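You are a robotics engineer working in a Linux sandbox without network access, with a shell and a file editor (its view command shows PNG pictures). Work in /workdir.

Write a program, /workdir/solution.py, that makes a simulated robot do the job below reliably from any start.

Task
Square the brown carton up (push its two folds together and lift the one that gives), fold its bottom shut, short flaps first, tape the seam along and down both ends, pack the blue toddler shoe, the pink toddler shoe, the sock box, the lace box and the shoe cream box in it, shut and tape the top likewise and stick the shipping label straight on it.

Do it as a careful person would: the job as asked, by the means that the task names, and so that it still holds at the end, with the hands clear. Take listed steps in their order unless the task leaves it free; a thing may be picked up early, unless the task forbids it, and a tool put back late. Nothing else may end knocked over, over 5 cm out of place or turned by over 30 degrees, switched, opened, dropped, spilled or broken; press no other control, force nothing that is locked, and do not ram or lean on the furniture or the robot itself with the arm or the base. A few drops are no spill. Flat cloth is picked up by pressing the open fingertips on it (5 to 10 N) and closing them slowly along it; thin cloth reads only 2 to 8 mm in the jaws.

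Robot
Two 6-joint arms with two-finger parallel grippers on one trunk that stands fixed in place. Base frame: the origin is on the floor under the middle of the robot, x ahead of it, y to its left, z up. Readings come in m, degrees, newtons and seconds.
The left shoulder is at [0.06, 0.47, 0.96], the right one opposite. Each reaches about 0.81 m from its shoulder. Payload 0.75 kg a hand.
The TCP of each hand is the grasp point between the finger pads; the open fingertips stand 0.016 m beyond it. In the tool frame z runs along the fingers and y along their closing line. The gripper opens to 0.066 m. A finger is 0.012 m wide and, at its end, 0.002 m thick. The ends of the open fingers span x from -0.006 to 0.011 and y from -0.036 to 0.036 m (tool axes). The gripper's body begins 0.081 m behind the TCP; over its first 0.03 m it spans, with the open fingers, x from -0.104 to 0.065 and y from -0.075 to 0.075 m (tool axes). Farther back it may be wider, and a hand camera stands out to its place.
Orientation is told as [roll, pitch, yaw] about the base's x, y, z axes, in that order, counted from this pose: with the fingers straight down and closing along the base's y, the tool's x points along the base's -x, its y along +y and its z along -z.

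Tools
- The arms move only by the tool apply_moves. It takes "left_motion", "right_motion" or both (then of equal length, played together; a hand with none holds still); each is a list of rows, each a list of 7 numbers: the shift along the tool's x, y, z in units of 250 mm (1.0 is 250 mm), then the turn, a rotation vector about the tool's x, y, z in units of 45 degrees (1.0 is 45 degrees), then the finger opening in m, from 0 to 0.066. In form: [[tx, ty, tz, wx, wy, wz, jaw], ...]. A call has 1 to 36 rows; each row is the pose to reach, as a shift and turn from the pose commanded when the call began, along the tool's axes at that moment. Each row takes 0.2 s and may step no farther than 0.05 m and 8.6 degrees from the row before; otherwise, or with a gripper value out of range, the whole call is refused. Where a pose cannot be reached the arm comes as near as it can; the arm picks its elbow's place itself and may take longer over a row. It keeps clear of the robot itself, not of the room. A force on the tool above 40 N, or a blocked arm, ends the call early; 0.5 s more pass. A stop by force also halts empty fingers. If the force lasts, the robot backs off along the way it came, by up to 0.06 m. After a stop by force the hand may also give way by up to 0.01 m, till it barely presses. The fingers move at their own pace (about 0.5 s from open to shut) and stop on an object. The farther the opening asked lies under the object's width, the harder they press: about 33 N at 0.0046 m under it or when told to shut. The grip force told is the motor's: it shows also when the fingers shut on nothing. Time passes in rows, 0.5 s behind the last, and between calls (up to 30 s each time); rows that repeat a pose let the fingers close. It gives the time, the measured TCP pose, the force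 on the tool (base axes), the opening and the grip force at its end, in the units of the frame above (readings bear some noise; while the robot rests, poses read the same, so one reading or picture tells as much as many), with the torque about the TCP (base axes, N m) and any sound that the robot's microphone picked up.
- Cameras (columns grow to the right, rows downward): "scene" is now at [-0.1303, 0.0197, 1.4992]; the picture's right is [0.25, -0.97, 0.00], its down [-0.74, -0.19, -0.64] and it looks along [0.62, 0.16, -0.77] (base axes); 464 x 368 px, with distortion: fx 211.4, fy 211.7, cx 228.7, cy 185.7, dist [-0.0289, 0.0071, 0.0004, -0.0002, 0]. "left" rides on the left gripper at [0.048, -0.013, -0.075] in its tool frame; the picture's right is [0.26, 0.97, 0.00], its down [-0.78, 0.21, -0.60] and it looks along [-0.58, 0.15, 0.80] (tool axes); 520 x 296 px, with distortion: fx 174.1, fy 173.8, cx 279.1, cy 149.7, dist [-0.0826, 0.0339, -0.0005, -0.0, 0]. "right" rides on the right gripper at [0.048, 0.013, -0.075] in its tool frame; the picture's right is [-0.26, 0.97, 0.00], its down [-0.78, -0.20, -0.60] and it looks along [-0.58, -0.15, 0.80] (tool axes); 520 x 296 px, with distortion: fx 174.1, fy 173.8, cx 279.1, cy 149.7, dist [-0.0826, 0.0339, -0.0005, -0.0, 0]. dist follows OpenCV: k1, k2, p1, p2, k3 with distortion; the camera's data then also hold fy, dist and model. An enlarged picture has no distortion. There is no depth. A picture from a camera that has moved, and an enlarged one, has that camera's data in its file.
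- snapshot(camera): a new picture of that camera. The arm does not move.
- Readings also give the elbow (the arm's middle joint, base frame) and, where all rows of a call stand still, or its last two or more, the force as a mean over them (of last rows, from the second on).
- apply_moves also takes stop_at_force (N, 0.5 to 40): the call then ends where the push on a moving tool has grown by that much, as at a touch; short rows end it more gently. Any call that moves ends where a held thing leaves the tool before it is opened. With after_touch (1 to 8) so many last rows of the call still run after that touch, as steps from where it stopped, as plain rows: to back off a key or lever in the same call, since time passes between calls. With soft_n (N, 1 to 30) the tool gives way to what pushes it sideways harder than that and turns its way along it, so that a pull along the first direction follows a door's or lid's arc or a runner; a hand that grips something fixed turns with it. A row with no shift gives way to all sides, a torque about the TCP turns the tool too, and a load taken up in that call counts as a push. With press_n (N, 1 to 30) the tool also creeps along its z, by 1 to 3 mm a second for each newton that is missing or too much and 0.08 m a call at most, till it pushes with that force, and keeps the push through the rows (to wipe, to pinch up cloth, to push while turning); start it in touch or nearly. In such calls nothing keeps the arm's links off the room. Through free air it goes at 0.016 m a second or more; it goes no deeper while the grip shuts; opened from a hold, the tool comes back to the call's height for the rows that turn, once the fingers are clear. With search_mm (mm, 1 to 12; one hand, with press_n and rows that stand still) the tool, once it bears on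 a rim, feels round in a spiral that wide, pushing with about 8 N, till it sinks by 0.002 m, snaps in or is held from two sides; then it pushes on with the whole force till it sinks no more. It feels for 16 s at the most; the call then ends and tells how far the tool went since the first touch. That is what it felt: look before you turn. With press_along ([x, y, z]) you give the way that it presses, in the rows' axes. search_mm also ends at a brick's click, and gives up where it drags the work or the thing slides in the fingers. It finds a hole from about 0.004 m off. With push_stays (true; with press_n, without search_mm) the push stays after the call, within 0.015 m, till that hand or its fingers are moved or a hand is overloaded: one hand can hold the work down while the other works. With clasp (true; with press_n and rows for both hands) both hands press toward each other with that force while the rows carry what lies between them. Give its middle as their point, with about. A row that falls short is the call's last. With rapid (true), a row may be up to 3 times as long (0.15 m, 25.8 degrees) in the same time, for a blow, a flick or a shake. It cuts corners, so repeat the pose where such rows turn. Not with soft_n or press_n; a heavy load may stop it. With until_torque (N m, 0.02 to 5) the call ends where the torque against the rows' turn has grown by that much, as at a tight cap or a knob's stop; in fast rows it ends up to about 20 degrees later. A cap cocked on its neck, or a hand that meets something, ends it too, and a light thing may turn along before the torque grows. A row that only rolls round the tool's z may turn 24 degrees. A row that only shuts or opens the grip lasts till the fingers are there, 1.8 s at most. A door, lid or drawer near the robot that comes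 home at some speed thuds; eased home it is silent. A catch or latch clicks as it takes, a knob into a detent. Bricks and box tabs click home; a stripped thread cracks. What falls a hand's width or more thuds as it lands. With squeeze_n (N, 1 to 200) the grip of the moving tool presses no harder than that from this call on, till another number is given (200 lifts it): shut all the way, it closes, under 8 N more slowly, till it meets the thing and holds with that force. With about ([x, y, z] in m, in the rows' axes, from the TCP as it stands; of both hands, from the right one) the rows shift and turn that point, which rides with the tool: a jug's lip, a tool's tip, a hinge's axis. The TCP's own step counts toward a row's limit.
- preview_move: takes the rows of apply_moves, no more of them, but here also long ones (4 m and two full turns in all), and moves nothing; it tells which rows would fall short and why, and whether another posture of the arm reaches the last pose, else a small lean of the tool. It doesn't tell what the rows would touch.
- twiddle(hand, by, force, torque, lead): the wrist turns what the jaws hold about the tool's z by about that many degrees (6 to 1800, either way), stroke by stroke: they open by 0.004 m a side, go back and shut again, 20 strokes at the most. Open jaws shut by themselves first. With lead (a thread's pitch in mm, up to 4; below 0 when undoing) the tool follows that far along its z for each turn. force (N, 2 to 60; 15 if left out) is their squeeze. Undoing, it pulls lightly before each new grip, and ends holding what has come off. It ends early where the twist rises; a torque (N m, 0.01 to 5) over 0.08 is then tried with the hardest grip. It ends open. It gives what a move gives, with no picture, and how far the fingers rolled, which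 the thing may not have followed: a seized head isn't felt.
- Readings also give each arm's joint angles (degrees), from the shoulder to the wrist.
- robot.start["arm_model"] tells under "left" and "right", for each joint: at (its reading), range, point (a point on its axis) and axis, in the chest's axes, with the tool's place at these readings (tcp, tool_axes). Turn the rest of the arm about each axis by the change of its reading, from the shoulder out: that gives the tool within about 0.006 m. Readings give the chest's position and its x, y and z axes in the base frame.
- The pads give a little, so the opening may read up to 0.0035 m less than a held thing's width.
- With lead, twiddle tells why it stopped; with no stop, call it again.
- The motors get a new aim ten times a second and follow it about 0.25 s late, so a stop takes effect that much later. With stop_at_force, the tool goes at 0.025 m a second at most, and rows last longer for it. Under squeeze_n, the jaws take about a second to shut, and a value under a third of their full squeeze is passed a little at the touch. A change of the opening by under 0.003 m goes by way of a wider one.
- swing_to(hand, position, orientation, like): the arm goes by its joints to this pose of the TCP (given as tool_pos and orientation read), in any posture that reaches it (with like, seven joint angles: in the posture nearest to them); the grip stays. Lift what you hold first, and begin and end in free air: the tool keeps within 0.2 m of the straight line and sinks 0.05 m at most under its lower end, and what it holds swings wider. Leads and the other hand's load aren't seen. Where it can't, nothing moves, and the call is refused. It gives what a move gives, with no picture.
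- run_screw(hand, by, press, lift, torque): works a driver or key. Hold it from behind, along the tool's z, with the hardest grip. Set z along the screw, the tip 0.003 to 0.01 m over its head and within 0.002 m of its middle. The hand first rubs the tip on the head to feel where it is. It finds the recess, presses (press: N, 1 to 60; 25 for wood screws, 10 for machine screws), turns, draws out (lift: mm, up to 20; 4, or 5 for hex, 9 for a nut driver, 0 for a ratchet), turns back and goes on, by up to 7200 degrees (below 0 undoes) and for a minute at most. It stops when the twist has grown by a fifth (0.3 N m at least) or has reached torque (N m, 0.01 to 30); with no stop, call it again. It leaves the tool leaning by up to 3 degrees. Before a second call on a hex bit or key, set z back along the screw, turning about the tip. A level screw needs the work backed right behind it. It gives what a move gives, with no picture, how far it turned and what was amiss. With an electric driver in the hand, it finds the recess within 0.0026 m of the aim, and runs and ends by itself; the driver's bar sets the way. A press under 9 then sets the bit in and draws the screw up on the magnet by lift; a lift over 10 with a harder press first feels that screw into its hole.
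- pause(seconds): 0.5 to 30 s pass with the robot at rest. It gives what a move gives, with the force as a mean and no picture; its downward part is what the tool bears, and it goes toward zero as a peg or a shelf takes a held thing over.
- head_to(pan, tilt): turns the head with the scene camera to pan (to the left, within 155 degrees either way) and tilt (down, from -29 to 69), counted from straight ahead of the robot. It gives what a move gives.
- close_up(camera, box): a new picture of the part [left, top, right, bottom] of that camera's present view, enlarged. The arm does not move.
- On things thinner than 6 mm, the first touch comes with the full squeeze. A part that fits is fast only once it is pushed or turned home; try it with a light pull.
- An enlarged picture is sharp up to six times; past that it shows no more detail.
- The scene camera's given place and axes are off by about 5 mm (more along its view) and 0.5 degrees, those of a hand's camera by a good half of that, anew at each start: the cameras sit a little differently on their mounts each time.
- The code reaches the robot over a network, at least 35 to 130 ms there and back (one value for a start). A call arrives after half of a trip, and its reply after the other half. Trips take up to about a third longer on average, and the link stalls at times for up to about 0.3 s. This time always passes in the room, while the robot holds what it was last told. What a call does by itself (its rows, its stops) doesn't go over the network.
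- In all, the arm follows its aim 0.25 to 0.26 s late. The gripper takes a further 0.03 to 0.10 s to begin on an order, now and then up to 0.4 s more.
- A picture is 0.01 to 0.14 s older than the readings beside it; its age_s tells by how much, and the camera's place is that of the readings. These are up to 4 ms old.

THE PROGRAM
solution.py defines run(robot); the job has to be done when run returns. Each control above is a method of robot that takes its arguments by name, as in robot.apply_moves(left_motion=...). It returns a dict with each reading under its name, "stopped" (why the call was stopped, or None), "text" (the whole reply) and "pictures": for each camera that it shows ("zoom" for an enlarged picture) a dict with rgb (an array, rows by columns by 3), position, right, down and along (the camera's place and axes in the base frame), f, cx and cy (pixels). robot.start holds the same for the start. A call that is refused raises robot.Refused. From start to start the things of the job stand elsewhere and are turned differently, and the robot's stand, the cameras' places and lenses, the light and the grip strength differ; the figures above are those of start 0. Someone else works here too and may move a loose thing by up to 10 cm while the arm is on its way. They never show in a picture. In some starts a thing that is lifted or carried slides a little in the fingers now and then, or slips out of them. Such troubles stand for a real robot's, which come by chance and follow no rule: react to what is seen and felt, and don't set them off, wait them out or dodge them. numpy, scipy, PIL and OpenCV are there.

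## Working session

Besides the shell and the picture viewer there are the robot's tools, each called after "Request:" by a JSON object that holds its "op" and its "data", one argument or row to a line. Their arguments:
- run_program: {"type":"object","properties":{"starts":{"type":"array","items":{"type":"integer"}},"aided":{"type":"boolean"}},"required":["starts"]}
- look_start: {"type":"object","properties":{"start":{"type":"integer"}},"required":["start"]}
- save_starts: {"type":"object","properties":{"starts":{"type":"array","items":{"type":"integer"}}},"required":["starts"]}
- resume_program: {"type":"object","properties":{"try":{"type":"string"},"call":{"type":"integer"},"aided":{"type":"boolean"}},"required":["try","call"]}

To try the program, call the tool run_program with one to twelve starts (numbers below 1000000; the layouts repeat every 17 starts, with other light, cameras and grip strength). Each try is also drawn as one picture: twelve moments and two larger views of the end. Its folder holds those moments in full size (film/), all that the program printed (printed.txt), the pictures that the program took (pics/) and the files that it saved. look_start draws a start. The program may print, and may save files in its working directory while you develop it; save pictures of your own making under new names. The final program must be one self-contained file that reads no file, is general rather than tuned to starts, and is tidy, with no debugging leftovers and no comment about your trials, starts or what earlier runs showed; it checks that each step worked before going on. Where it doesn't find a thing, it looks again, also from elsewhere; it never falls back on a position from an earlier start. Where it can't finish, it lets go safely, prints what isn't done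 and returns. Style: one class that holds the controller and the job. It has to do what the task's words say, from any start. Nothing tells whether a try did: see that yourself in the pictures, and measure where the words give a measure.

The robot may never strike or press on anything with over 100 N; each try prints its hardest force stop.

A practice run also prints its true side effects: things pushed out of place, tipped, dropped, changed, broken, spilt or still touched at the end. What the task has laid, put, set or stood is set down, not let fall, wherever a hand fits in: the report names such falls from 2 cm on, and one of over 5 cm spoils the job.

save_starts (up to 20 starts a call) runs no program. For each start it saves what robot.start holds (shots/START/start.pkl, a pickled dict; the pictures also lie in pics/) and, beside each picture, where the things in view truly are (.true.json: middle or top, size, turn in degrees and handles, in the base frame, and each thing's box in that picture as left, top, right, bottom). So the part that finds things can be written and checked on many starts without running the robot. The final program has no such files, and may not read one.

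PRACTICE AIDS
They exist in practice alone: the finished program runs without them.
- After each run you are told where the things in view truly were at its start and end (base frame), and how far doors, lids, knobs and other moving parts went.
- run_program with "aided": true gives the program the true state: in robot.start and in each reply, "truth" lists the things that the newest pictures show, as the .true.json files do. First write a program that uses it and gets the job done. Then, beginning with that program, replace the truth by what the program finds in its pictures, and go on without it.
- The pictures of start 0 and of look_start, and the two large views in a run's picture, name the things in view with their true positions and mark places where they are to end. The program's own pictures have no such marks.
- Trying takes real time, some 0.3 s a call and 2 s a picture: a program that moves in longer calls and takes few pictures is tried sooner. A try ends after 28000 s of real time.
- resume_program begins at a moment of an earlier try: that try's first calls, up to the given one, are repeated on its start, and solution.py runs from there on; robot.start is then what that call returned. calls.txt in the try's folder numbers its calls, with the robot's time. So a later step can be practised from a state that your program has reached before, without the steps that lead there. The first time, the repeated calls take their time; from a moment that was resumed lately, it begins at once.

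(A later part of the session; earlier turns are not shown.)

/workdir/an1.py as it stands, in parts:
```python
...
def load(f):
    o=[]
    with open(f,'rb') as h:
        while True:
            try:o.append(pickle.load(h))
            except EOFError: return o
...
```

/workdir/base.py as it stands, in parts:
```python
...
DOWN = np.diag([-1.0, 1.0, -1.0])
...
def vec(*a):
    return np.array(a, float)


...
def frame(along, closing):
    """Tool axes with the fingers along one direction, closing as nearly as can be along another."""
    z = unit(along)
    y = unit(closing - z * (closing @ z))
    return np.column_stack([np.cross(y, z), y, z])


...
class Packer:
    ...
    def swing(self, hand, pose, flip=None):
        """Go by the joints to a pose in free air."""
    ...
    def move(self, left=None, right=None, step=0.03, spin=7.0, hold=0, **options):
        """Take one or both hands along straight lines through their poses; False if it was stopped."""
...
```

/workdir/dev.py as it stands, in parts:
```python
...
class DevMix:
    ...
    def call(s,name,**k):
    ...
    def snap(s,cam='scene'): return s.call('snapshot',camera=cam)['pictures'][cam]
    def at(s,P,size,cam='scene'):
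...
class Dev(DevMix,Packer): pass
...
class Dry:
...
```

View /workdir/pics/a.png

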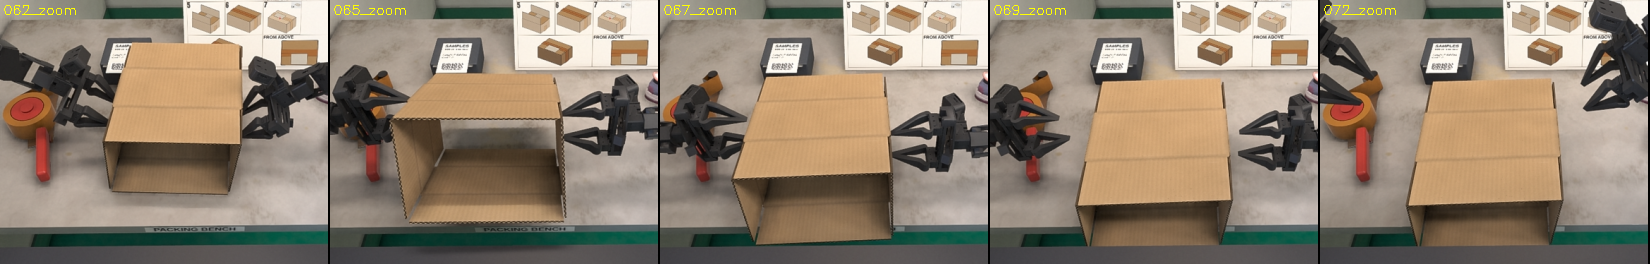

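```bash
cd /workdir; ls; cat base.py
```

```text
__pycache__
an1.py
an2.py
base.py
dev.py
lib.py
mont.py
pics
runs
shots
solution.py
start0
import cv2
import numpy as np
from scipy.optimize import least_squares
from scipy.spatial.transform import Rotation as Rot

X, Y, Z = np.eye(3)
DOWN = np.diag([-1.0, 1.0, -1.0])
HANDS = ("left", "right")
SIDE = {"left": 1, "right": -1}
LIMITS = np.array([[-175, 175], [-104, 70], [2, 178], [-175, 175], [-105, 126], [-175, 175.0]])
STIFFNESS = np.array([72, 300, 250, 70, 110, 20.0])
TABLE = 0.74


class Failure(Exception):
    """A step of the job did not work."""


def vec(*a):
    return np.array(a, float)


def unit(v):
    return np.asarray(v, float) / np.linalg.norm(v)


def turn(axis, degrees):
    return Rot.from_rotvec(unit(axis) * np.radians(degrees)).as_matrix()


def angle_between(a, b):
    return np.degrees(Rot.from_matrix(a.T @ b).magnitude())


def cs(degrees):
    return np.cos(np.radians(degrees)), np.sin(np.radians(degrees))


def frame(along, closing):
    """Tool axes with the fingers along one direction, closing as nearly as can be along another."""
    z = unit(along)
    y = unit(closing - z * (closing @ z))
    return np.column_stack([np.cross(y, z), y, z])


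def tip(point, axes, jaw=None):
    """The tool pose that puts the fingertips' middle at a point."""
    return np.asarray(point, float) - 0.016 * axes[:, 2], axes, jaw


def forward(hand, q):
    """Tool place, tool axes and each joint's (point, axis) at these joint angles."""
    g = SIDE[hand]
    p, axes, joints = vec(0.06, 0.47 * g, 0.96), np.eye(3), []
    links = (0 * X, vec(0.06, 0, 0.3), 0.2 * X, 0.1 * X, 0.1 * X, 0.1 * X)
    for a, axis, link in zip(q - vec(0, 0, 90, 0, 0, 0), (-g * Z, Y, Y, -g * X, Y, -g * X), links):
        joints.append((p, axes @ axis))
        axes = axes @ turn(axis, a)
        p = p + axes @ link
    return p, axes @ turn(Y, -90) @ DOWN, joints


def inverse(hand, p, axes):
    """The two wrist postures that reach a tool pose; none if it is too far."""
    g = SIDE[hand]
    w = p - 0.2 * axes[:, 2] - vec(0.06, 0.47 * g, 0.96)
    d = np.linalg.norm(w)
    if not 0.05 < d < 0.604:
        return []
    waist = np.degrees(np.arctan2(w[1], w[0]))
    upper = np.degrees(np.arccos(w[2] / d) - np.arccos((0.0036 + d * d) / (0.6119 * d)))
    fore = upper + 90 - np.degrees(np.arccos((0.1836 - d * d) / 0.18356))
    wrist = (turn(Z, waist) @ turn(Y, fore)).T @ axes @ DOWN @ turn(Y, 90)
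    pitch = np.degrees(np.arccos(np.clip(wrist[0, 0], -1, 1)))
    return [vec(-g * waist, upper - 11.31, fore + 101.31 - upper,
                -g * np.degrees(np.arctan2(s * wrist[1, 0], -s * wrist[2, 0])), s * pitch,
                -g * np.degrees(np.arctan2(s * wrist[0, 1], s * wrist[0, 2]))) for s in (1, -1)]


def margin(q):
    return min((q - LIMITS[:, 0]).min(), (LIMITS[:, 1] - q).min())


def nearest(hand, p, axes, q):
    """The posture for a tool pose that follows on from q, or None."""
    return min(inverse(hand, p, axes), key=lambda s: np.abs(s - q).sum(), default=None)


class Packer:
    def __init__(self, robot):
        self.robot = robot
        self.reading = robot.start
        self.aim = {h: self.measured(h) for h in HANDS}
        self.jaw = {h: 0.066 for h in HANDS}

    # ---- arms ----

    def call(self, name, **arguments):
        reply = getattr(self.robot, name)(**arguments)
        if "left_tool_pos" in reply:
            self.reading = reply
        return reply

    def measured(self, hand):
        axes = Rot.from_euler("xyz", self.reading[hand + "_orientation"], degrees=True).as_matrix()
        return np.array(self.reading[hand + "_tool_pos"]), axes @ DOWN

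    def joints(self, hand):
        return np.delete(self.reading[hand + "_joint angles"], 2)

    def force(self, hand):
        return np.array(self.reading[hand + "_wrist_force"])

    def width(self, hand):
        return self.reading[hand + "_gripper_width"]

    def pushing(self, hand, pose, force):
        """The aim at which the soft arm stays at a pose while it pushes with this force."""
        q = nearest(hand, pose[0], pose[1], self.joints(hand))
        p, _, joints = forward(hand, q)
        torque = vec(*[np.cross(axis, p - point) @ force for point, axis in joints])
        return (*forward(hand, q + np.degrees(torque / STIFFNESS))[:2], *pose[2:])

    def swing(self, hand, pose, flip=None):
        """Go by the joints to a pose in free air."""
        postures = inverse(hand, pose[0], pose[1])
        postures = [q for q in postures if margin(q) > 2 and flip in (None, q[4] < 0)]
        if not postures:
            raise Failure(f"the {hand} arm cannot reach {np.round(pose[0], 3)} {np.round(inverse(hand, pose[0], pose[1]))}")
        q = min(postures, key=lambda s: np.abs(s - self.joints(hand)).sum())
        if len(pose) > 2 and pose[2] not in (None, self.jaw[hand]):
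            self.grip(hand, pose[2])
        reply = self.call("swing_to", hand=hand, position=pose[0].tolist(), like=np.insert(q, 2, 0).tolist(),
                  orientation=Rot.from_matrix(pose[1] @ DOWN).as_euler("xyz", degrees=True).tolist())
        self.aim[hand] = pose[:2]
        if reply["stopped"]:
            self.aim = {h: self.measured(h) for h in HANDS}

    def grip(self, hand, jaw, **options):
        self.move(**{hand: (*self.aim[hand], jaw)}, **options)

    def move(self, left=None, right=None, step=0.03, spin=7.0, hold=0, **options):
        """Take one or both hands along straight lines through their poses; False if it was stopped."""
        ways = {h: w if isinstance(w, list) else [w] for h, w in zip(HANDS, (left, right)) if w is not None}
        rows = {h: [(*self.aim[h], self.jaw[h])] for h in ways}
        for i in range(max(map(len, ways.values()))):
            legs = {h: (rows[h][-1], (*w[min(i, len(w) - 1)], None)) for h, w in ways.items()}
            count = max(max(np.linalg.norm(b[0] - a[0]) / step, angle_between(a[1], b[1]) / spin)
                        for a, b in legs.values())
            for h, (a, b) in legs.items():
                twist = Rot.from_matrix(a[1].T @ b[1])
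                for t in np.linspace(0, 1, int(count) + 2)[1:]:
                    rows[h].append((a[0] + t * (b[0] - a[0]), a[1] @ (twist ** t).as_matrix(),
                                    a[2] if b[2] is None else b[2]))
        for h in ways:
            rows[h] = rows[h][1:] + rows[h][-1:] * hold
            q = self.joints(h)
            for p, axes, _ in rows[h]:
                before, q = q, nearest(h, p, axes, q)
                if q is None or margin(q) < 1 or np.abs(q - before).max() > 60:
                    raise Failure(f"the {h} arm cannot follow its way at {np.round(p, 3)} {np.round(before)} {q}")
        for first in range(0, max(map(len, rows.values())), 36):
            motions = {}
            for h in ways:
                part, (p0, axes0) = rows[h][first:first + 36], self.aim[h]
                motions[h + "_motion"] = [
                    np.r_[axes0.T @ (p - p0) / 0.25, Rot.from_matrix(axes0.T @ axes).as_rotvec(degrees=True) / 45,
                          jaw].tolist() for p, axes, jaw in part]
                self.aim[h], self.jaw[h] = part[-1][:2], part[-1][2]
            reply = self.call("apply_moves", **motions, **options)
            short = [h for h in HANDS if reply["stopped"] or any(k.startswith(h + " hand out of reach") for k in reply)]
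            for h in short:
                self.aim[h] = self.measured(h)
            if short:
                return False
        return True
```

```bash
cd /workdir; cat dev.py; echo ------; cat solution.py; echo ------; cat mont.py; ls runs
```

```text
import sys,os,time,pickle,glob,json
import numpy as np, cv2
from base import *
from lib import proj,ray,onz,loadpic
np.set_printoptions(precision=3,suppress=True,linewidth=160)
class DevMix:
    n=0; truth={}
    def call(s,name,**k):
        r=super().call(name,**k); s.n+=1
        if r.get('truth'): s.truth={t['name']:t for t in r['truth']}
        if r.get('stopped'): print('STOP',s.n,r['stopped'][:90])
        for k,v in r.items():
            if 'reach' in k or 'sound' in k or 'hear' in k: print('!!',s.n,k[:20],v)
        if 'left_tool_pos' in r and not getattr(s.robot,'dry',0)==1:
            with open('state.pkl','ab') as f: pickle.dump((r['time_s'],{k:v for k,v in s.__dict__.items() if k not in('robot','reading','sc')},{k:v for k,v in r.items() if k not in('pictures',)}),f)
        return r
    def restore(s,run):
        for t,d,r in states(run):
            if t<=s.reading['time_s']+0.01: s.__dict__.update(d)
    def rep(s,tag='',hs=HANDS):
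        o=f"[{s.n}] {tag}"
        for h in hs:
            p,R=s.measured(h)
            o+=f" {h[0]}{p} e{np.round((p-s.aim[h][0])*1e3).astype(int)} F{np.round(s.force(h)).astype(int)} w{s.width(h)}"
        print(' '.join(o.split()))
    def tru(s,tag='',names=('brown carton','brown carton inside')):
        T=s.truth; o=[]
        for n,t in sorted(T.items()):
            if 'now' in t and abs(t['now'])>0.6: o.append(''.join(w[0] for w in n.split()[2:])+f"={t['now']:.0f}")
        for n in names:
            if n in T: o.append(f"{n.split()[-1]}{T[n].get('centre',T[n].get('top'))} y{T[n]['yaw']:.0f} t{T[n].get('tilt','')}")
        print(f'[{s.n}]',tag,' '.join(o))
    def snap(s,cam='scene'): return s.call('snapshot',camera=cam)['pictures'][cam]
    def at(s,P,size,cam='scene'):
        P=np.asarray(P,float)
        if cam=='scene':
            if not hasattr(s,'sc'): s.sc=s.snap()
            pic=s.sc; W,H=464,368
        else:
            p,R=s.measured(cam); g=SIDE[cam]
            pic=dict(position=p+R@vec(0.048,-0.013*g,-0.075),right=R@vec(0.26*g,0.97,0),down=R@vec(-0.78,0.21*g,-0.6),along=R@vec(-0.58,0.15*g,0.8),f=174.1,cx=279.1,cy=149.7); W,H=520,296
        u,v=proj(pic,P); w=min(size/2/np.linalg.norm(P-pic['position'])*pic['f'],W/2-1); h=w*H/W
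        u=np.clip(u,w,W-w); v=np.clip(v,h,H-h)
        return s.call('close_up',camera=cam,box=[int(b) for b in (u-w,v-h,u+w,v+h)])['pictures']['zoom']
class Dev(DevMix,Packer): pass
def states(run):
    o=[]
    with open(glob.glob('/workdir/runs/%03d*'%run)[0]+'/state.pkl','rb') as f:
        try:
            while True: o.append(pickle.load(f))
        except EOFError: return o
class Dry:
    dry=1
    class Refused(Exception): pass
    def __init__(s,start=14,reading=None):
        s.start=pickle.load(open(f'/workdir/shots/{start}/start.pkl','rb')); s.start.update(reading or {}); s.r=dict(s.start)
    def put(s,h,p,R,q):
        s.r=dict(s.r); s.r[h+'_tool_pos']=list(p); s.r[h+'_orientation']=Rot.from_matrix(R@DOWN).as_euler('xyz',degrees=True); s.r[h+'_joint angles']=np.insert(q,2,0)
    def swing_to(s,hand,position,orientation,like):
        q=np.delete(like,2); s.put(hand,*forward(hand,q)[:2],q); print('  swing',hand[0],q.astype(int)); return s.r
    def apply_moves(s,**k):
        for h in HANDS:
            if h+'_motion' in k:
                p0=np.array(s.r[h+'_tool_pos']); R0=Rot.from_euler('xyz',s.r[h+'_orientation'],degrees=True).as_matrix()@DOWN; q=np.delete(s.r[h+'_joint angles'],2)
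                for w in np.array(k[h+'_motion']):
                    p=p0+R0@w[:3]*0.25; R=R0@Rot.from_rotvec(w[3:6]*45,degrees=True).as_matrix(); q=nearest(h,p,R,q)
                s.put(h,p,R,q); s.r[h+'_gripper_width']=w[6]
        return s.r
    def pause(s,**k): return s.r
    head_to=pause
    def snapshot(s,camera): return {'pictures':s.start['pictures']}
    def close_up(s,camera,box): return {'pictures':{'zoom':s.start['pictures'][camera]}}
def true_carton(T):
    """middle, axes (length toward the left wall, front->back, bottom->top), rack angle"""
    g=lambda n:T.get('brown carton '+n)
    W={w:g(w+' wall') for w in ('left','right','back') if g(w+' wall')}
    phi=[180-t['now'] if w=='back' else t['now'] for w,t in W.items()]
    phi=phi[0] if phi else 90.
    c,s=cs(phi); d=vec(-c,s,0); n=vec(s,c,0)
    A=[];B=[]
    loc={'left':0.125*X,'right':-0.125*X,'back':0.085*d,'front':-0.085*d}; out={'left':n,'right':-n,'back':Y,'front':-Y}
    for w,t in W.items(): A.append(loc[w]+0.00175*out[w]);B.append(t['centre'])
    for w in loc:
        for e,sg in (('bottom',-1),('top',1)):
            t=g(f'{w} {e} flap')
            if t:
                a=loc[w]+0.00175*out[w]+sg*Z*(0.052 if w in('left','right') else 0.0555); ax=np.cross(sg*Z,-out[w])
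                for k in (-0.08,0.08): A.append(a+k*ax); B.append(vec(*t['pivot'])+k*vec(*t['axis']))
    A=np.array(A);B=np.array(B)
    R=Rot.align_vectors(B-B.mean(0),A-A.mean(0))[0].as_matrix(); p=B.mean(0)-R@A.mean(0)
    return p,R,phi,np.abs(A@R.T+p-B).max()
def _tc(s,tag=''):
    try:
        p,R,phi,e=true_carton(s.truth)
        s.tru(f"{tag} c{p} yaw{np.degrees(np.arctan2(-R[0,0],R[1,0])):.0f} ax{np.round(R[:,2],2)}",()); return p,R
    except Exception as e: print('no truth'); return vec(0.36,0.1,0.88),np.column_stack([Y,X,-Z])
DevMix.tc=_tc
------
import sys
sys.path.insert(0,'/workdir')
from dev import *
def clasp(b,c,yaw,roll,pitch,half,F=0,jaw=0.06):
    o={}
    for h,g in SIDE.items():
        R=turn(Z,yaw)@turn(Y,roll)@frame(vec(0,-g*cs(pitch)[0],-cs(pitch)[1]),g*X)
        a=turn(Z,yaw)@Y*g
        o[h]=tip(c+a*(half+0.006*cs(pitch)[1]),R,jaw)
        if F: o[h]=b.pushing(h,o[h],-F*a)
    return o
def both(L): return {h:[o[h] for o in L] for h in HANDS}
def run(robot):
    b=Dev(robot)
    C=vec(0.4,0.10,0.87)
    def see(t): b.at(C,0.65); b.tc(t); b.rep()
    see('start')
    c=vec(0.463,0.084,0.835)
    o=clasp(b,c+0.12*Z,-2,0,40,0.17)
    for h in HANDS: b.swing(h,o[h],flip=False)
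    b.move(**clasp(b,c,-2,0,40,0.16))
    b.move(**clasp(b,c,-2,0,40,0.1285,5),step=0.01); see('clasp')
    D=vec(0.36,0.1,0.95)
    b.move(**both([clasp(b,c+0.04*Z,-2,0,40,0.1285,5)]+[clasp(b,c+(D-c)*(0.5+0.5*t),0,90*t,40*(1-t),0.1285,5) for t in np.linspace(0,1,8)]),step=0.02,spin=5); see('turned')
    D[2]=0.895
    b.move(**clasp(b,D,0,90,0,0.1285,5),step=0.01); see('down')
    b.move(**clasp(b,D,0,90,0,0.16),step=0.01); see('free')
    b.move(**clasp(b,D+0.13*Z,0,0,45,0.17)); see('up')
if __name__=='__main__': run(Dry())
------
#!/usr/bin/env python3
# mont.py RUN [cols] [width] [sel...] -> pics/a.png
import sys,glob,cv2,numpy as np,os
run=sorted(glob.glob('/workdir/runs/*'))[-1] if sys.argv[1]=='-' else glob.glob(f'/workdir/runs/{int(sys.argv[1]):03d}_*')[0]
cols=int(sys.argv[2]); w=int(sys.argv[3])
fs=sorted(glob.glob(run+'/pics/*.png'),key=lambda f:int(os.path.basename(f).split('_')[0]))
fs=[f for f in fs if not os.path.basename(f).startswith('000')]
if len(sys.argv)>4:
    if sys.argv[4]=='film': fs=sorted(glob.glob(run+'/film/*.png'))
    elif sys.argv[4].startswith('g:'): fs=sorted(glob.glob(run+'/'+sys.argv[4][2:]))
    elif ':' in sys.argv[4]: fs=eval('fs['+sys.argv[4]+']')
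    else: fs=[fs[int(i)] for i in sys.argv[4:]]
ims=[]
for f in fs:
    im=cv2.imread(f); s=min(w/im.shape[1],0.8*w/im.shape[0]); im=cv2.resize(im,None,fx=s,fy=s,interpolation=cv2.INTER_AREA if s<1 else cv2.INTER_CUBIC)
    cv2.putText(im,os.path.basename(f)[:-4],(3,14),0,0.45,(0,255,255),1); ims.append(im)
h=max(i.shape[0] for i in ims); rows=-(-len(ims)//cols)
out=np.zeros((rows*h,cols*w,3),np.uint8)
for k,im in enumerate(ims): out[k//cols*h:k//cols*h+im.shape[0],k%cols*w:k%cols*w+im.shape[1]]=im[:,:w]
cv2.imwrite('/workdir/pics/a.png',out); print(run,len(fs),out.shape)
002_start0
003_start0
004_start0
005_start0
006_start0
007_start14
008_start14
009_start14
010_start14
011_start14
012_start14
013_start14
014_start14
015_start14
016_start14
017_start14
018_start14
```

View /workdir/start0/pics/000_scene.png

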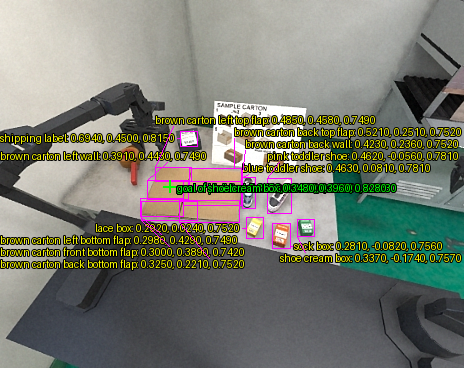

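```bash
cd /workdir; cat lib.py | head -60; python3 -c "
import json
d=json.load(open('shots/14/pics/'+[f for f in __import__('os').listdir('shots/14/pics') if 'scene' in f and 'true' in f][0]))
for t in (d if isinstance(d,list) else d.get('things',d)): print(t)
"; python3 mont.py 18 3 460
```

```text
import numpy as np, time, cv2, pickle, os
from scipy.spatial.transform import Rotation as Rot, Slerp
np.set_printoptions(precision=3,suppress=True,linewidth=160)
R0=np.diag([-1.,1,-1])
def V(*a): return np.array(a,float)
def unit(v): v=np.asarray(v,float); return v/np.linalg.norm(v)
def rot(axis,deg): return Rot.from_rotvec(unit(axis)*np.radians(deg)).as_matrix()
X,Y,Z=np.eye(3)
def rpy2R(o): return Rot.from_euler('xyz',o,degrees=True).as_matrix()@R0
def R2rpy(R): return Rot.from_matrix(R@R0.T).as_euler('xyz',degrees=True)
def frame(z,y):
    z=unit(z); y=np.asarray(y,float); y=unit(y-z*(y@z)); return np.column_stack([np.cross(y,z),y,z])
def framex(z,x):
    z=unit(z); x=np.asarray(x,float); x=unit(x-z*(x@z)); return np.column_stack([x,np.cross(z,x),z])
class Bot:
    def __init__(s,robot):
        s.r=robot; s.last=robot.start; s.n=0
        s.cmd={h:[*s.meas(h),s.last[h+'_gripper_width']] for h in ('left','right')}
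        for h in s.cmd: s.cmd[h][2]=min(0.066,max(0,s.cmd[h][2]))
    def meas(s,h): return np.array(s.last[h+'_tool_pos']),rpy2R(s.last[h+'_orientation'])
    def call(s,name,**k):
        r=getattr(s.r,name)(**k); s.n+=1
        if 'left_tool_pos' in r: s.last=r
        return r
    def swing(s,h,p,R,**k):
        r=s.call('swing_to',hand=h,position=list(map(float,p)),orientation=list(map(float,R2rpy(R))),**k)
        s.cmd[h][:2]=[np.array(p,float),R]; return r
    def move(s,left=None,right=None,step=0.04,astep=8,hold=0,**k):
        W={h:(w if isinstance(w,list) else [w]) for h,w in (('left',left),('right',right)) if w is not None}
        n=max(len(w) for w in W.values())
        cur={h:list(s.cmd[h]) for h in W}; P={h:[] for h in W}
        for i in range(n):
            T={}; m=1
            for h in W:
                w=list(W[h][min(i,len(W[h])-1)]); w+= [None]*(3-len(w))
                T[h]=[c if x is None else x for x,c in zip(w,cur[h])]; T[h][0]=np.array(T[h][0],float)
                m=max(m,np.linalg.norm(T[h][0]-cur[h][0])/step,np.degrees(Rot.from_matrix(cur[h][1].T@T[h][1]).magnitude())/astep)
            m=int(np.ceil(m-1e-6))
            for h in W:
                rv=Rot.from_matrix(cur[h][1].T@T[h][1]).as_rotvec()
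                for j in range(1,m+1):
                    t=j/m; P[h].append([cur[h][0]*(1-t)+T[h][0]*t,cur[h][1]@Rot.from_rotvec(rv*t).as_matrix(),T[h][2]])
                cur[h]=T[h]
        for h in W: P[h]+=[P[h][-1]]*hold
        N=len(next(iter(P.values())))
        for a in range(0,N,36):
            A={}
            for h in W:
                p0,R_,_=s.cmd[h]
                A[h+'_motion']=[[*map(float,R_.T@(p-p0)/0.25),*map(float,Rot.from_matrix(R_.T@R).as_rotvec(degrees=True)/45),float(j)] for p,R,j in P[h][a:a+36]]
            r=s.call('apply_moves',**A,**k)
            for h in W: s.cmd[h]=list(P[h][a:a+36][-1])
            if r['stopped']:
                print('STOP',s.n,r['stopped'])
                for h in W: s.cmd[h][:2]=s.meas(h)
                break
        return r
    def rep(s,tag='',hs=('left','right')):
        o=f"[{s.n}] t={s.last['time_s']} {tag}"
        for h in hs:
{'name': 'blue toddler shoe', 'centre': [0.444, -0.457, 0.781], 'size': [0.16, 0.061, 0.083], 'yaw': 1.0, 'tilt': 0, 'foot_top_z': [0.74, 0.823], 'box': [319, 194, 344, 226]}
{'name': 'brown carton inside', 'top': [0.405, 0.13, 0.828], 'size': [0.238, 0.158], 'yaw': -90.0}
{'name': 'pink toddler shoe', 'centre': [0.594, -0.331, 0.781], 'size': [0.16, 0.061, 0.083], 'yaw': -108.0, 'tilt': 0, 'foot_top_z': [0.74, 0.823], 'box': [278, 172, 311, 193]}
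{'name': 'sock box', 'centre': [0.459, -0.301, 0.756], 'size': [0.048, 0.08, 0.032], 'yaw': 68.0, 'tilt': 0, 'foot_top_z': [0.74, 0.772], 'box': [287, 198, 302, 218]}
{'name': 'lace box', 'centre': [0.327, -0.352, 0.752], 'size': [0.04, 0.07, 0.024], 'yaw': -81.0, 'tilt': 0, 'foot_top_z': [0.74, 0.764], 'box': [305, 224, 323, 243]}
{'name': 'shoe cream box', 'centre': [0.485, -0.392, 0.757], 'size': [0.042, 0.06, 0.034], 'yaw': -89.0, 'tilt': 0, 'foot_top_z': [0.74, 0.774], 'box': [306, 195, 321, 210]}
{'name': 'shipping label', 'centre': [0.685, 0.235, 0.815], 'size': [0.076, 0.114, 0.0], 'yaw': -90.0, 'tilt': 0, 'foot_top_z': [0.814, 0.816], 'box': [170, 158, 186, 173]}
{'name': 'brown carton back bottom flap', 'centre': [0.356, -0.04, 0.752], 'handles': [[0.321, -0.081, 0.752]], 'moves': 'turns', 'axis': [0.0, -1.0, 0.0], 'pivot': [0.399, -0.04, 0.752], 'now': 0.0, 'shut_open': [90.0, 0.0], 'box': [207, 219, 268, 237]}
{'name': 'brown carton front bottom flap', 'centre': [0.356, 0.13, 0.742], 'handles': [[0.321, 0.171, 0.742]], 'moves': 'turns', 'axis': [0.0, 1.0, 0.0], 'pivot': [0.399, 0.13, 0.742], 'now': 0.0, 'shut_open': [90.0, 0.0], 'box': [165, 220, 225, 239]}
{'name': 'brown carton right wall', 'centre': [0.455, -0.08, 0.745], 'moves': 'turns', 'axis': [-1.0, 0.0, 0.0], 'pivot': [0.455, 0.005, 0.743], 'now': 2.0, 'shut_open': [90.0, 0.0]}
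{'name': 'brown carton right bottom flap', 'centre': [0.36, -0.08, 0.745], 'handles': [[0.325, -0.053, 0.744]], 'moves': 'turns', 'axis': [0.0, 1.0, -0.03], 'pivot': [0.403, -0.08, 0.745], 'now': -0.0, 'shut_open': [90.0, 0.0]}
{'name': 'brown carton left bottom flap', 'centre': [0.36, 0.17, 0.749], 'handles': [[0.325, 0.143, 0.75]], 'moves': 'turns', 'axis': [0.0, -1.0, 0.03], 'pivot': [0.403, 0.17, 0.749], 'now': 0.0, 'shut_open': [90.0, 0.0], 'box': [165, 219, 207, 238]}
{'name': 'brown carton back wall', 'centre': [0.455, -0.04, 0.752], 'moves': 'turns', 'axis': [-1.0, 0.0, 0.0], 'pivot': [0.455, -0.165, 0.75], 'now': 178.0, 'shut_open': [90.0, 0.0], 'box': [208, 199, 266, 220]}
{'name': 'brown carton left wall', 'centre': [0.455, 0.17, 0.749], 'moves': 'turns', 'axis': [-1.0, 0.0, 0.0], 'pivot': [0.455, 0.085, 0.75], 'now': 2.0, 'shut_open': [90.0, 0.0], 'box': [168, 200, 208, 221]}
{'name': 'brown carton back top flap', 'centre': [0.554, -0.04, 0.752], 'handles': [[0.589, -0.04, 0.752]], 'moves': 'turns', 'axis': [0.0, 1.0, 0.0], 'pivot': [0.511, -0.04, 0.752], 'now': 0.0, 'shut_open': [90.0, 0.0], 'box': [209, 186, 262, 199]}
{'name': 'brown carton front top flap', 'centre': [0.554, 0.13, 0.742], 'handles': [[0.589, 0.13, 0.742]], 'moves': 'turns', 'axis': [0.0, -1.0, 0.0], 'pivot': [0.511, 0.13, 0.742], 'now': 0.0, 'shut_open': [90.0, 0.0]}
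/workdir/runs/018_start14 7 (1104, 1380, 3)
```

View /workdir/pics/a.png

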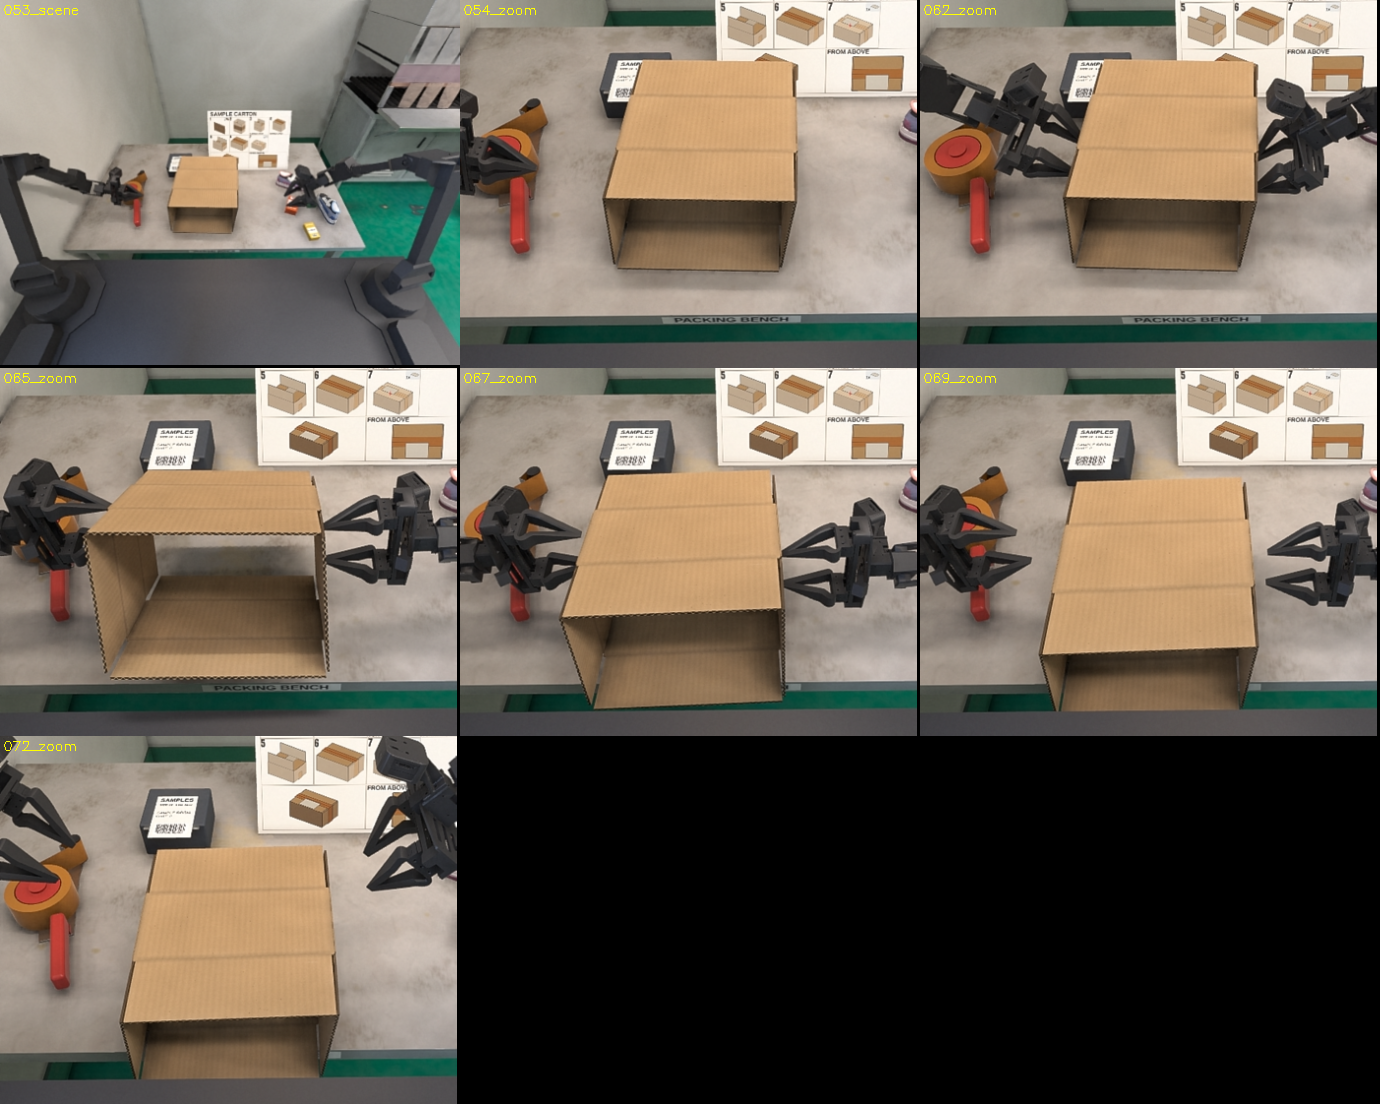

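```bash
cd /workdir; python3 -c "
import json,glob
for s in (14,):
  for f in glob.glob(f'shots/{s}/pics/*true.json'):
    d=json.load(open(f))
    for t in (d if isinstance(d,list) else d.get('things',d)):
        if 'carton' not in t['name'] and 'box' not in t['name'] and 'shoe' not in t['name']: print(f[-20:],t)
"; ls runs/003*/pics runs/004*/pics runs/005*/pics; grep -i -m5 "gun" runs/005*/printed.txt; cat > solution.py <<'E'
import sys
sys.path.insert(0,'/workdir')
from dev import *
def run(robot):
    b=Dev(robot)
    b.move(left=(vec(0.25,0.6,1.05),DOWN))
    b.call('head_to',pan=30,tilt=42)
    G=vec(0.47,0.42,0.77)
    b.at(G,0.45); b.at(G+0.1*X,0.25)
    print([t for n,t in b.truth.items() if 'gun' in n or 'tape' in n])
    R=frame(vec(0.55,0,-0.83),Y)
    for p in (vec(0.6,0.40,0.92),vec(0.5,0.40,0.92)):
        b.move(left=(p,R)); b.snap('left'); b.at(G+0.1*X,0.22,'left')
    R=frame(vec(0.1,0.75,-0.6),-X)
    b.swing('left',(vec(0.56,0.27,0.88),frame(vec(0.1,0.3,-0.9),X))); b.snap('left'); b.at(G+0.08*X,0.25,'left')
if __name__=='__main__': run(Dry())
E
python3 solution.py
```

```text
/000_scene.true.json {'name': 'shipping label', 'centre': [0.685, 0.235, 0.815], 'size': [0.076, 0.114, 0.0], 'yaw': -90.0, 'tilt': 0, 'foot_top_z': [0.814, 0.816], 'box': [170, 158, 186, 173]}
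/000_right.true.json {'name': 'shipping label', 'centre': [0.685, 0.235, 0.815], 'size': [0.076, 0.114, 0.0], 'yaw': -90.0, 'tilt': 0, 'foot_top_z': [0.814, 0.816]}
s/000_left.true.json {'name': 'shipping label', 'centre': [0.685, 0.235, 0.815], 'size': [0.076, 0.114, 0.0], 'yaw': -90.0, 'tilt': 0, 'foot_top_z': [0.814, 0.816], 'box': [287, 208, 320, 233]}
runs/003_start0/pics:
000_left.json
000_left.png
000_right.json
000_right.png
000_scene.json
000_scene.png
001_zoom.json
001_zoom.png
002_zoom.json
002_zoom.png
003_zoom.json
003_zoom.png
004_zoom.json
004_zoom.png
005_zoom.json
005_zoom.png
006_zoom.json
006_zoom.png
007_zoom.json
007_zoom.png
008_zoom.json
008_zoom.png

runs/004_start0/pics:
000_left.json
000_left.png
000_right.json
000_right.png
000_scene.json
000_scene.png
002_left.json
002_left.png
003_zoom.json
003_zoom.png
005_zoom.json
005_zoom.png
008_zoom.json
008_zoom.png
010_zoom.json
010_zoom.png
013_zoom.json
013_zoom.png
015_zoom.json
015_zoom.png
017_scene.json
017_scene.png
018_zoom.json
018_zoom.png

runs/005_start0/pics:
000_left.json
000_left.png
000_right.json
000_right.png
000_scene.json
000_scene.png
002_left.json
002_left.png
003_zoom.json
003_zoom.png
005_left.json
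005_left.png
008_left.json
008_left.png
011_left.json
011_left.png
014_zoom.json
014_zoom.png
015_zoom.json
015_zoom.png
017_zoom.json
017_zoom.png
018_zoom.json
018_zoom.png
020_zoom.json
020_zoom.png
021_zoom.json
021_zoom.png
{'name': 'red tape gun', 'centre': [0.472, 0.669, 0.857], 'size': [0.307, 0.125, 0.058], 'yaw': 26.0, 'tilt': 43, 'foot_top_z': [0.729, 0.986], 'handles': [[0.418, 0.624, 0.922]]}
{'name': 'red tape gun', 'centre': [0.304, 0.249, 1.004], 'size': [0.307, 0.125, 0.058], 'yaw': -95.0, 'tilt': 56, 'foot_top_z': [0.857, 1.151], 'handles': [[0.292, 0.301, 1.082]]}
{'name': 'red tape gun', 'centre': [0.368, 0.258, 1.025], 'size': [0.307, 0.125, 0.058], 'yaw': -42.0, 'tilt': 69, 'foot_top_z': [0.871, 1.179], 'handles': [[0.303, 0.304, 1.077]]}
{'name': 'red tape gun', 'centre': [0.448, 0.269, 1.1], 'size': [0.307, 0.125, 0.058], 'yaw': -28.0, 'tilt': 89, 'foot_top_z': [1.027, 1.174], 'handles': [[0.365, 0.313, 1.09]]}
[]
  swing l [ 28  44  57 -19  81 -58]
```

```bash
cd /workdir; python3 mont.py 5 3 520 'g:pics/0[012][3-9]_zoom.png'; cp pics/a.png pics/b.png; python3 mont.py 4 3 520 'g:pics/0[01][0358]_zoom.png'
```

```text
/workdir/runs/005_start0 5 (832, 1560, 3)
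/workdir/runs/004_start0 7 (1248, 1560, 3)
```

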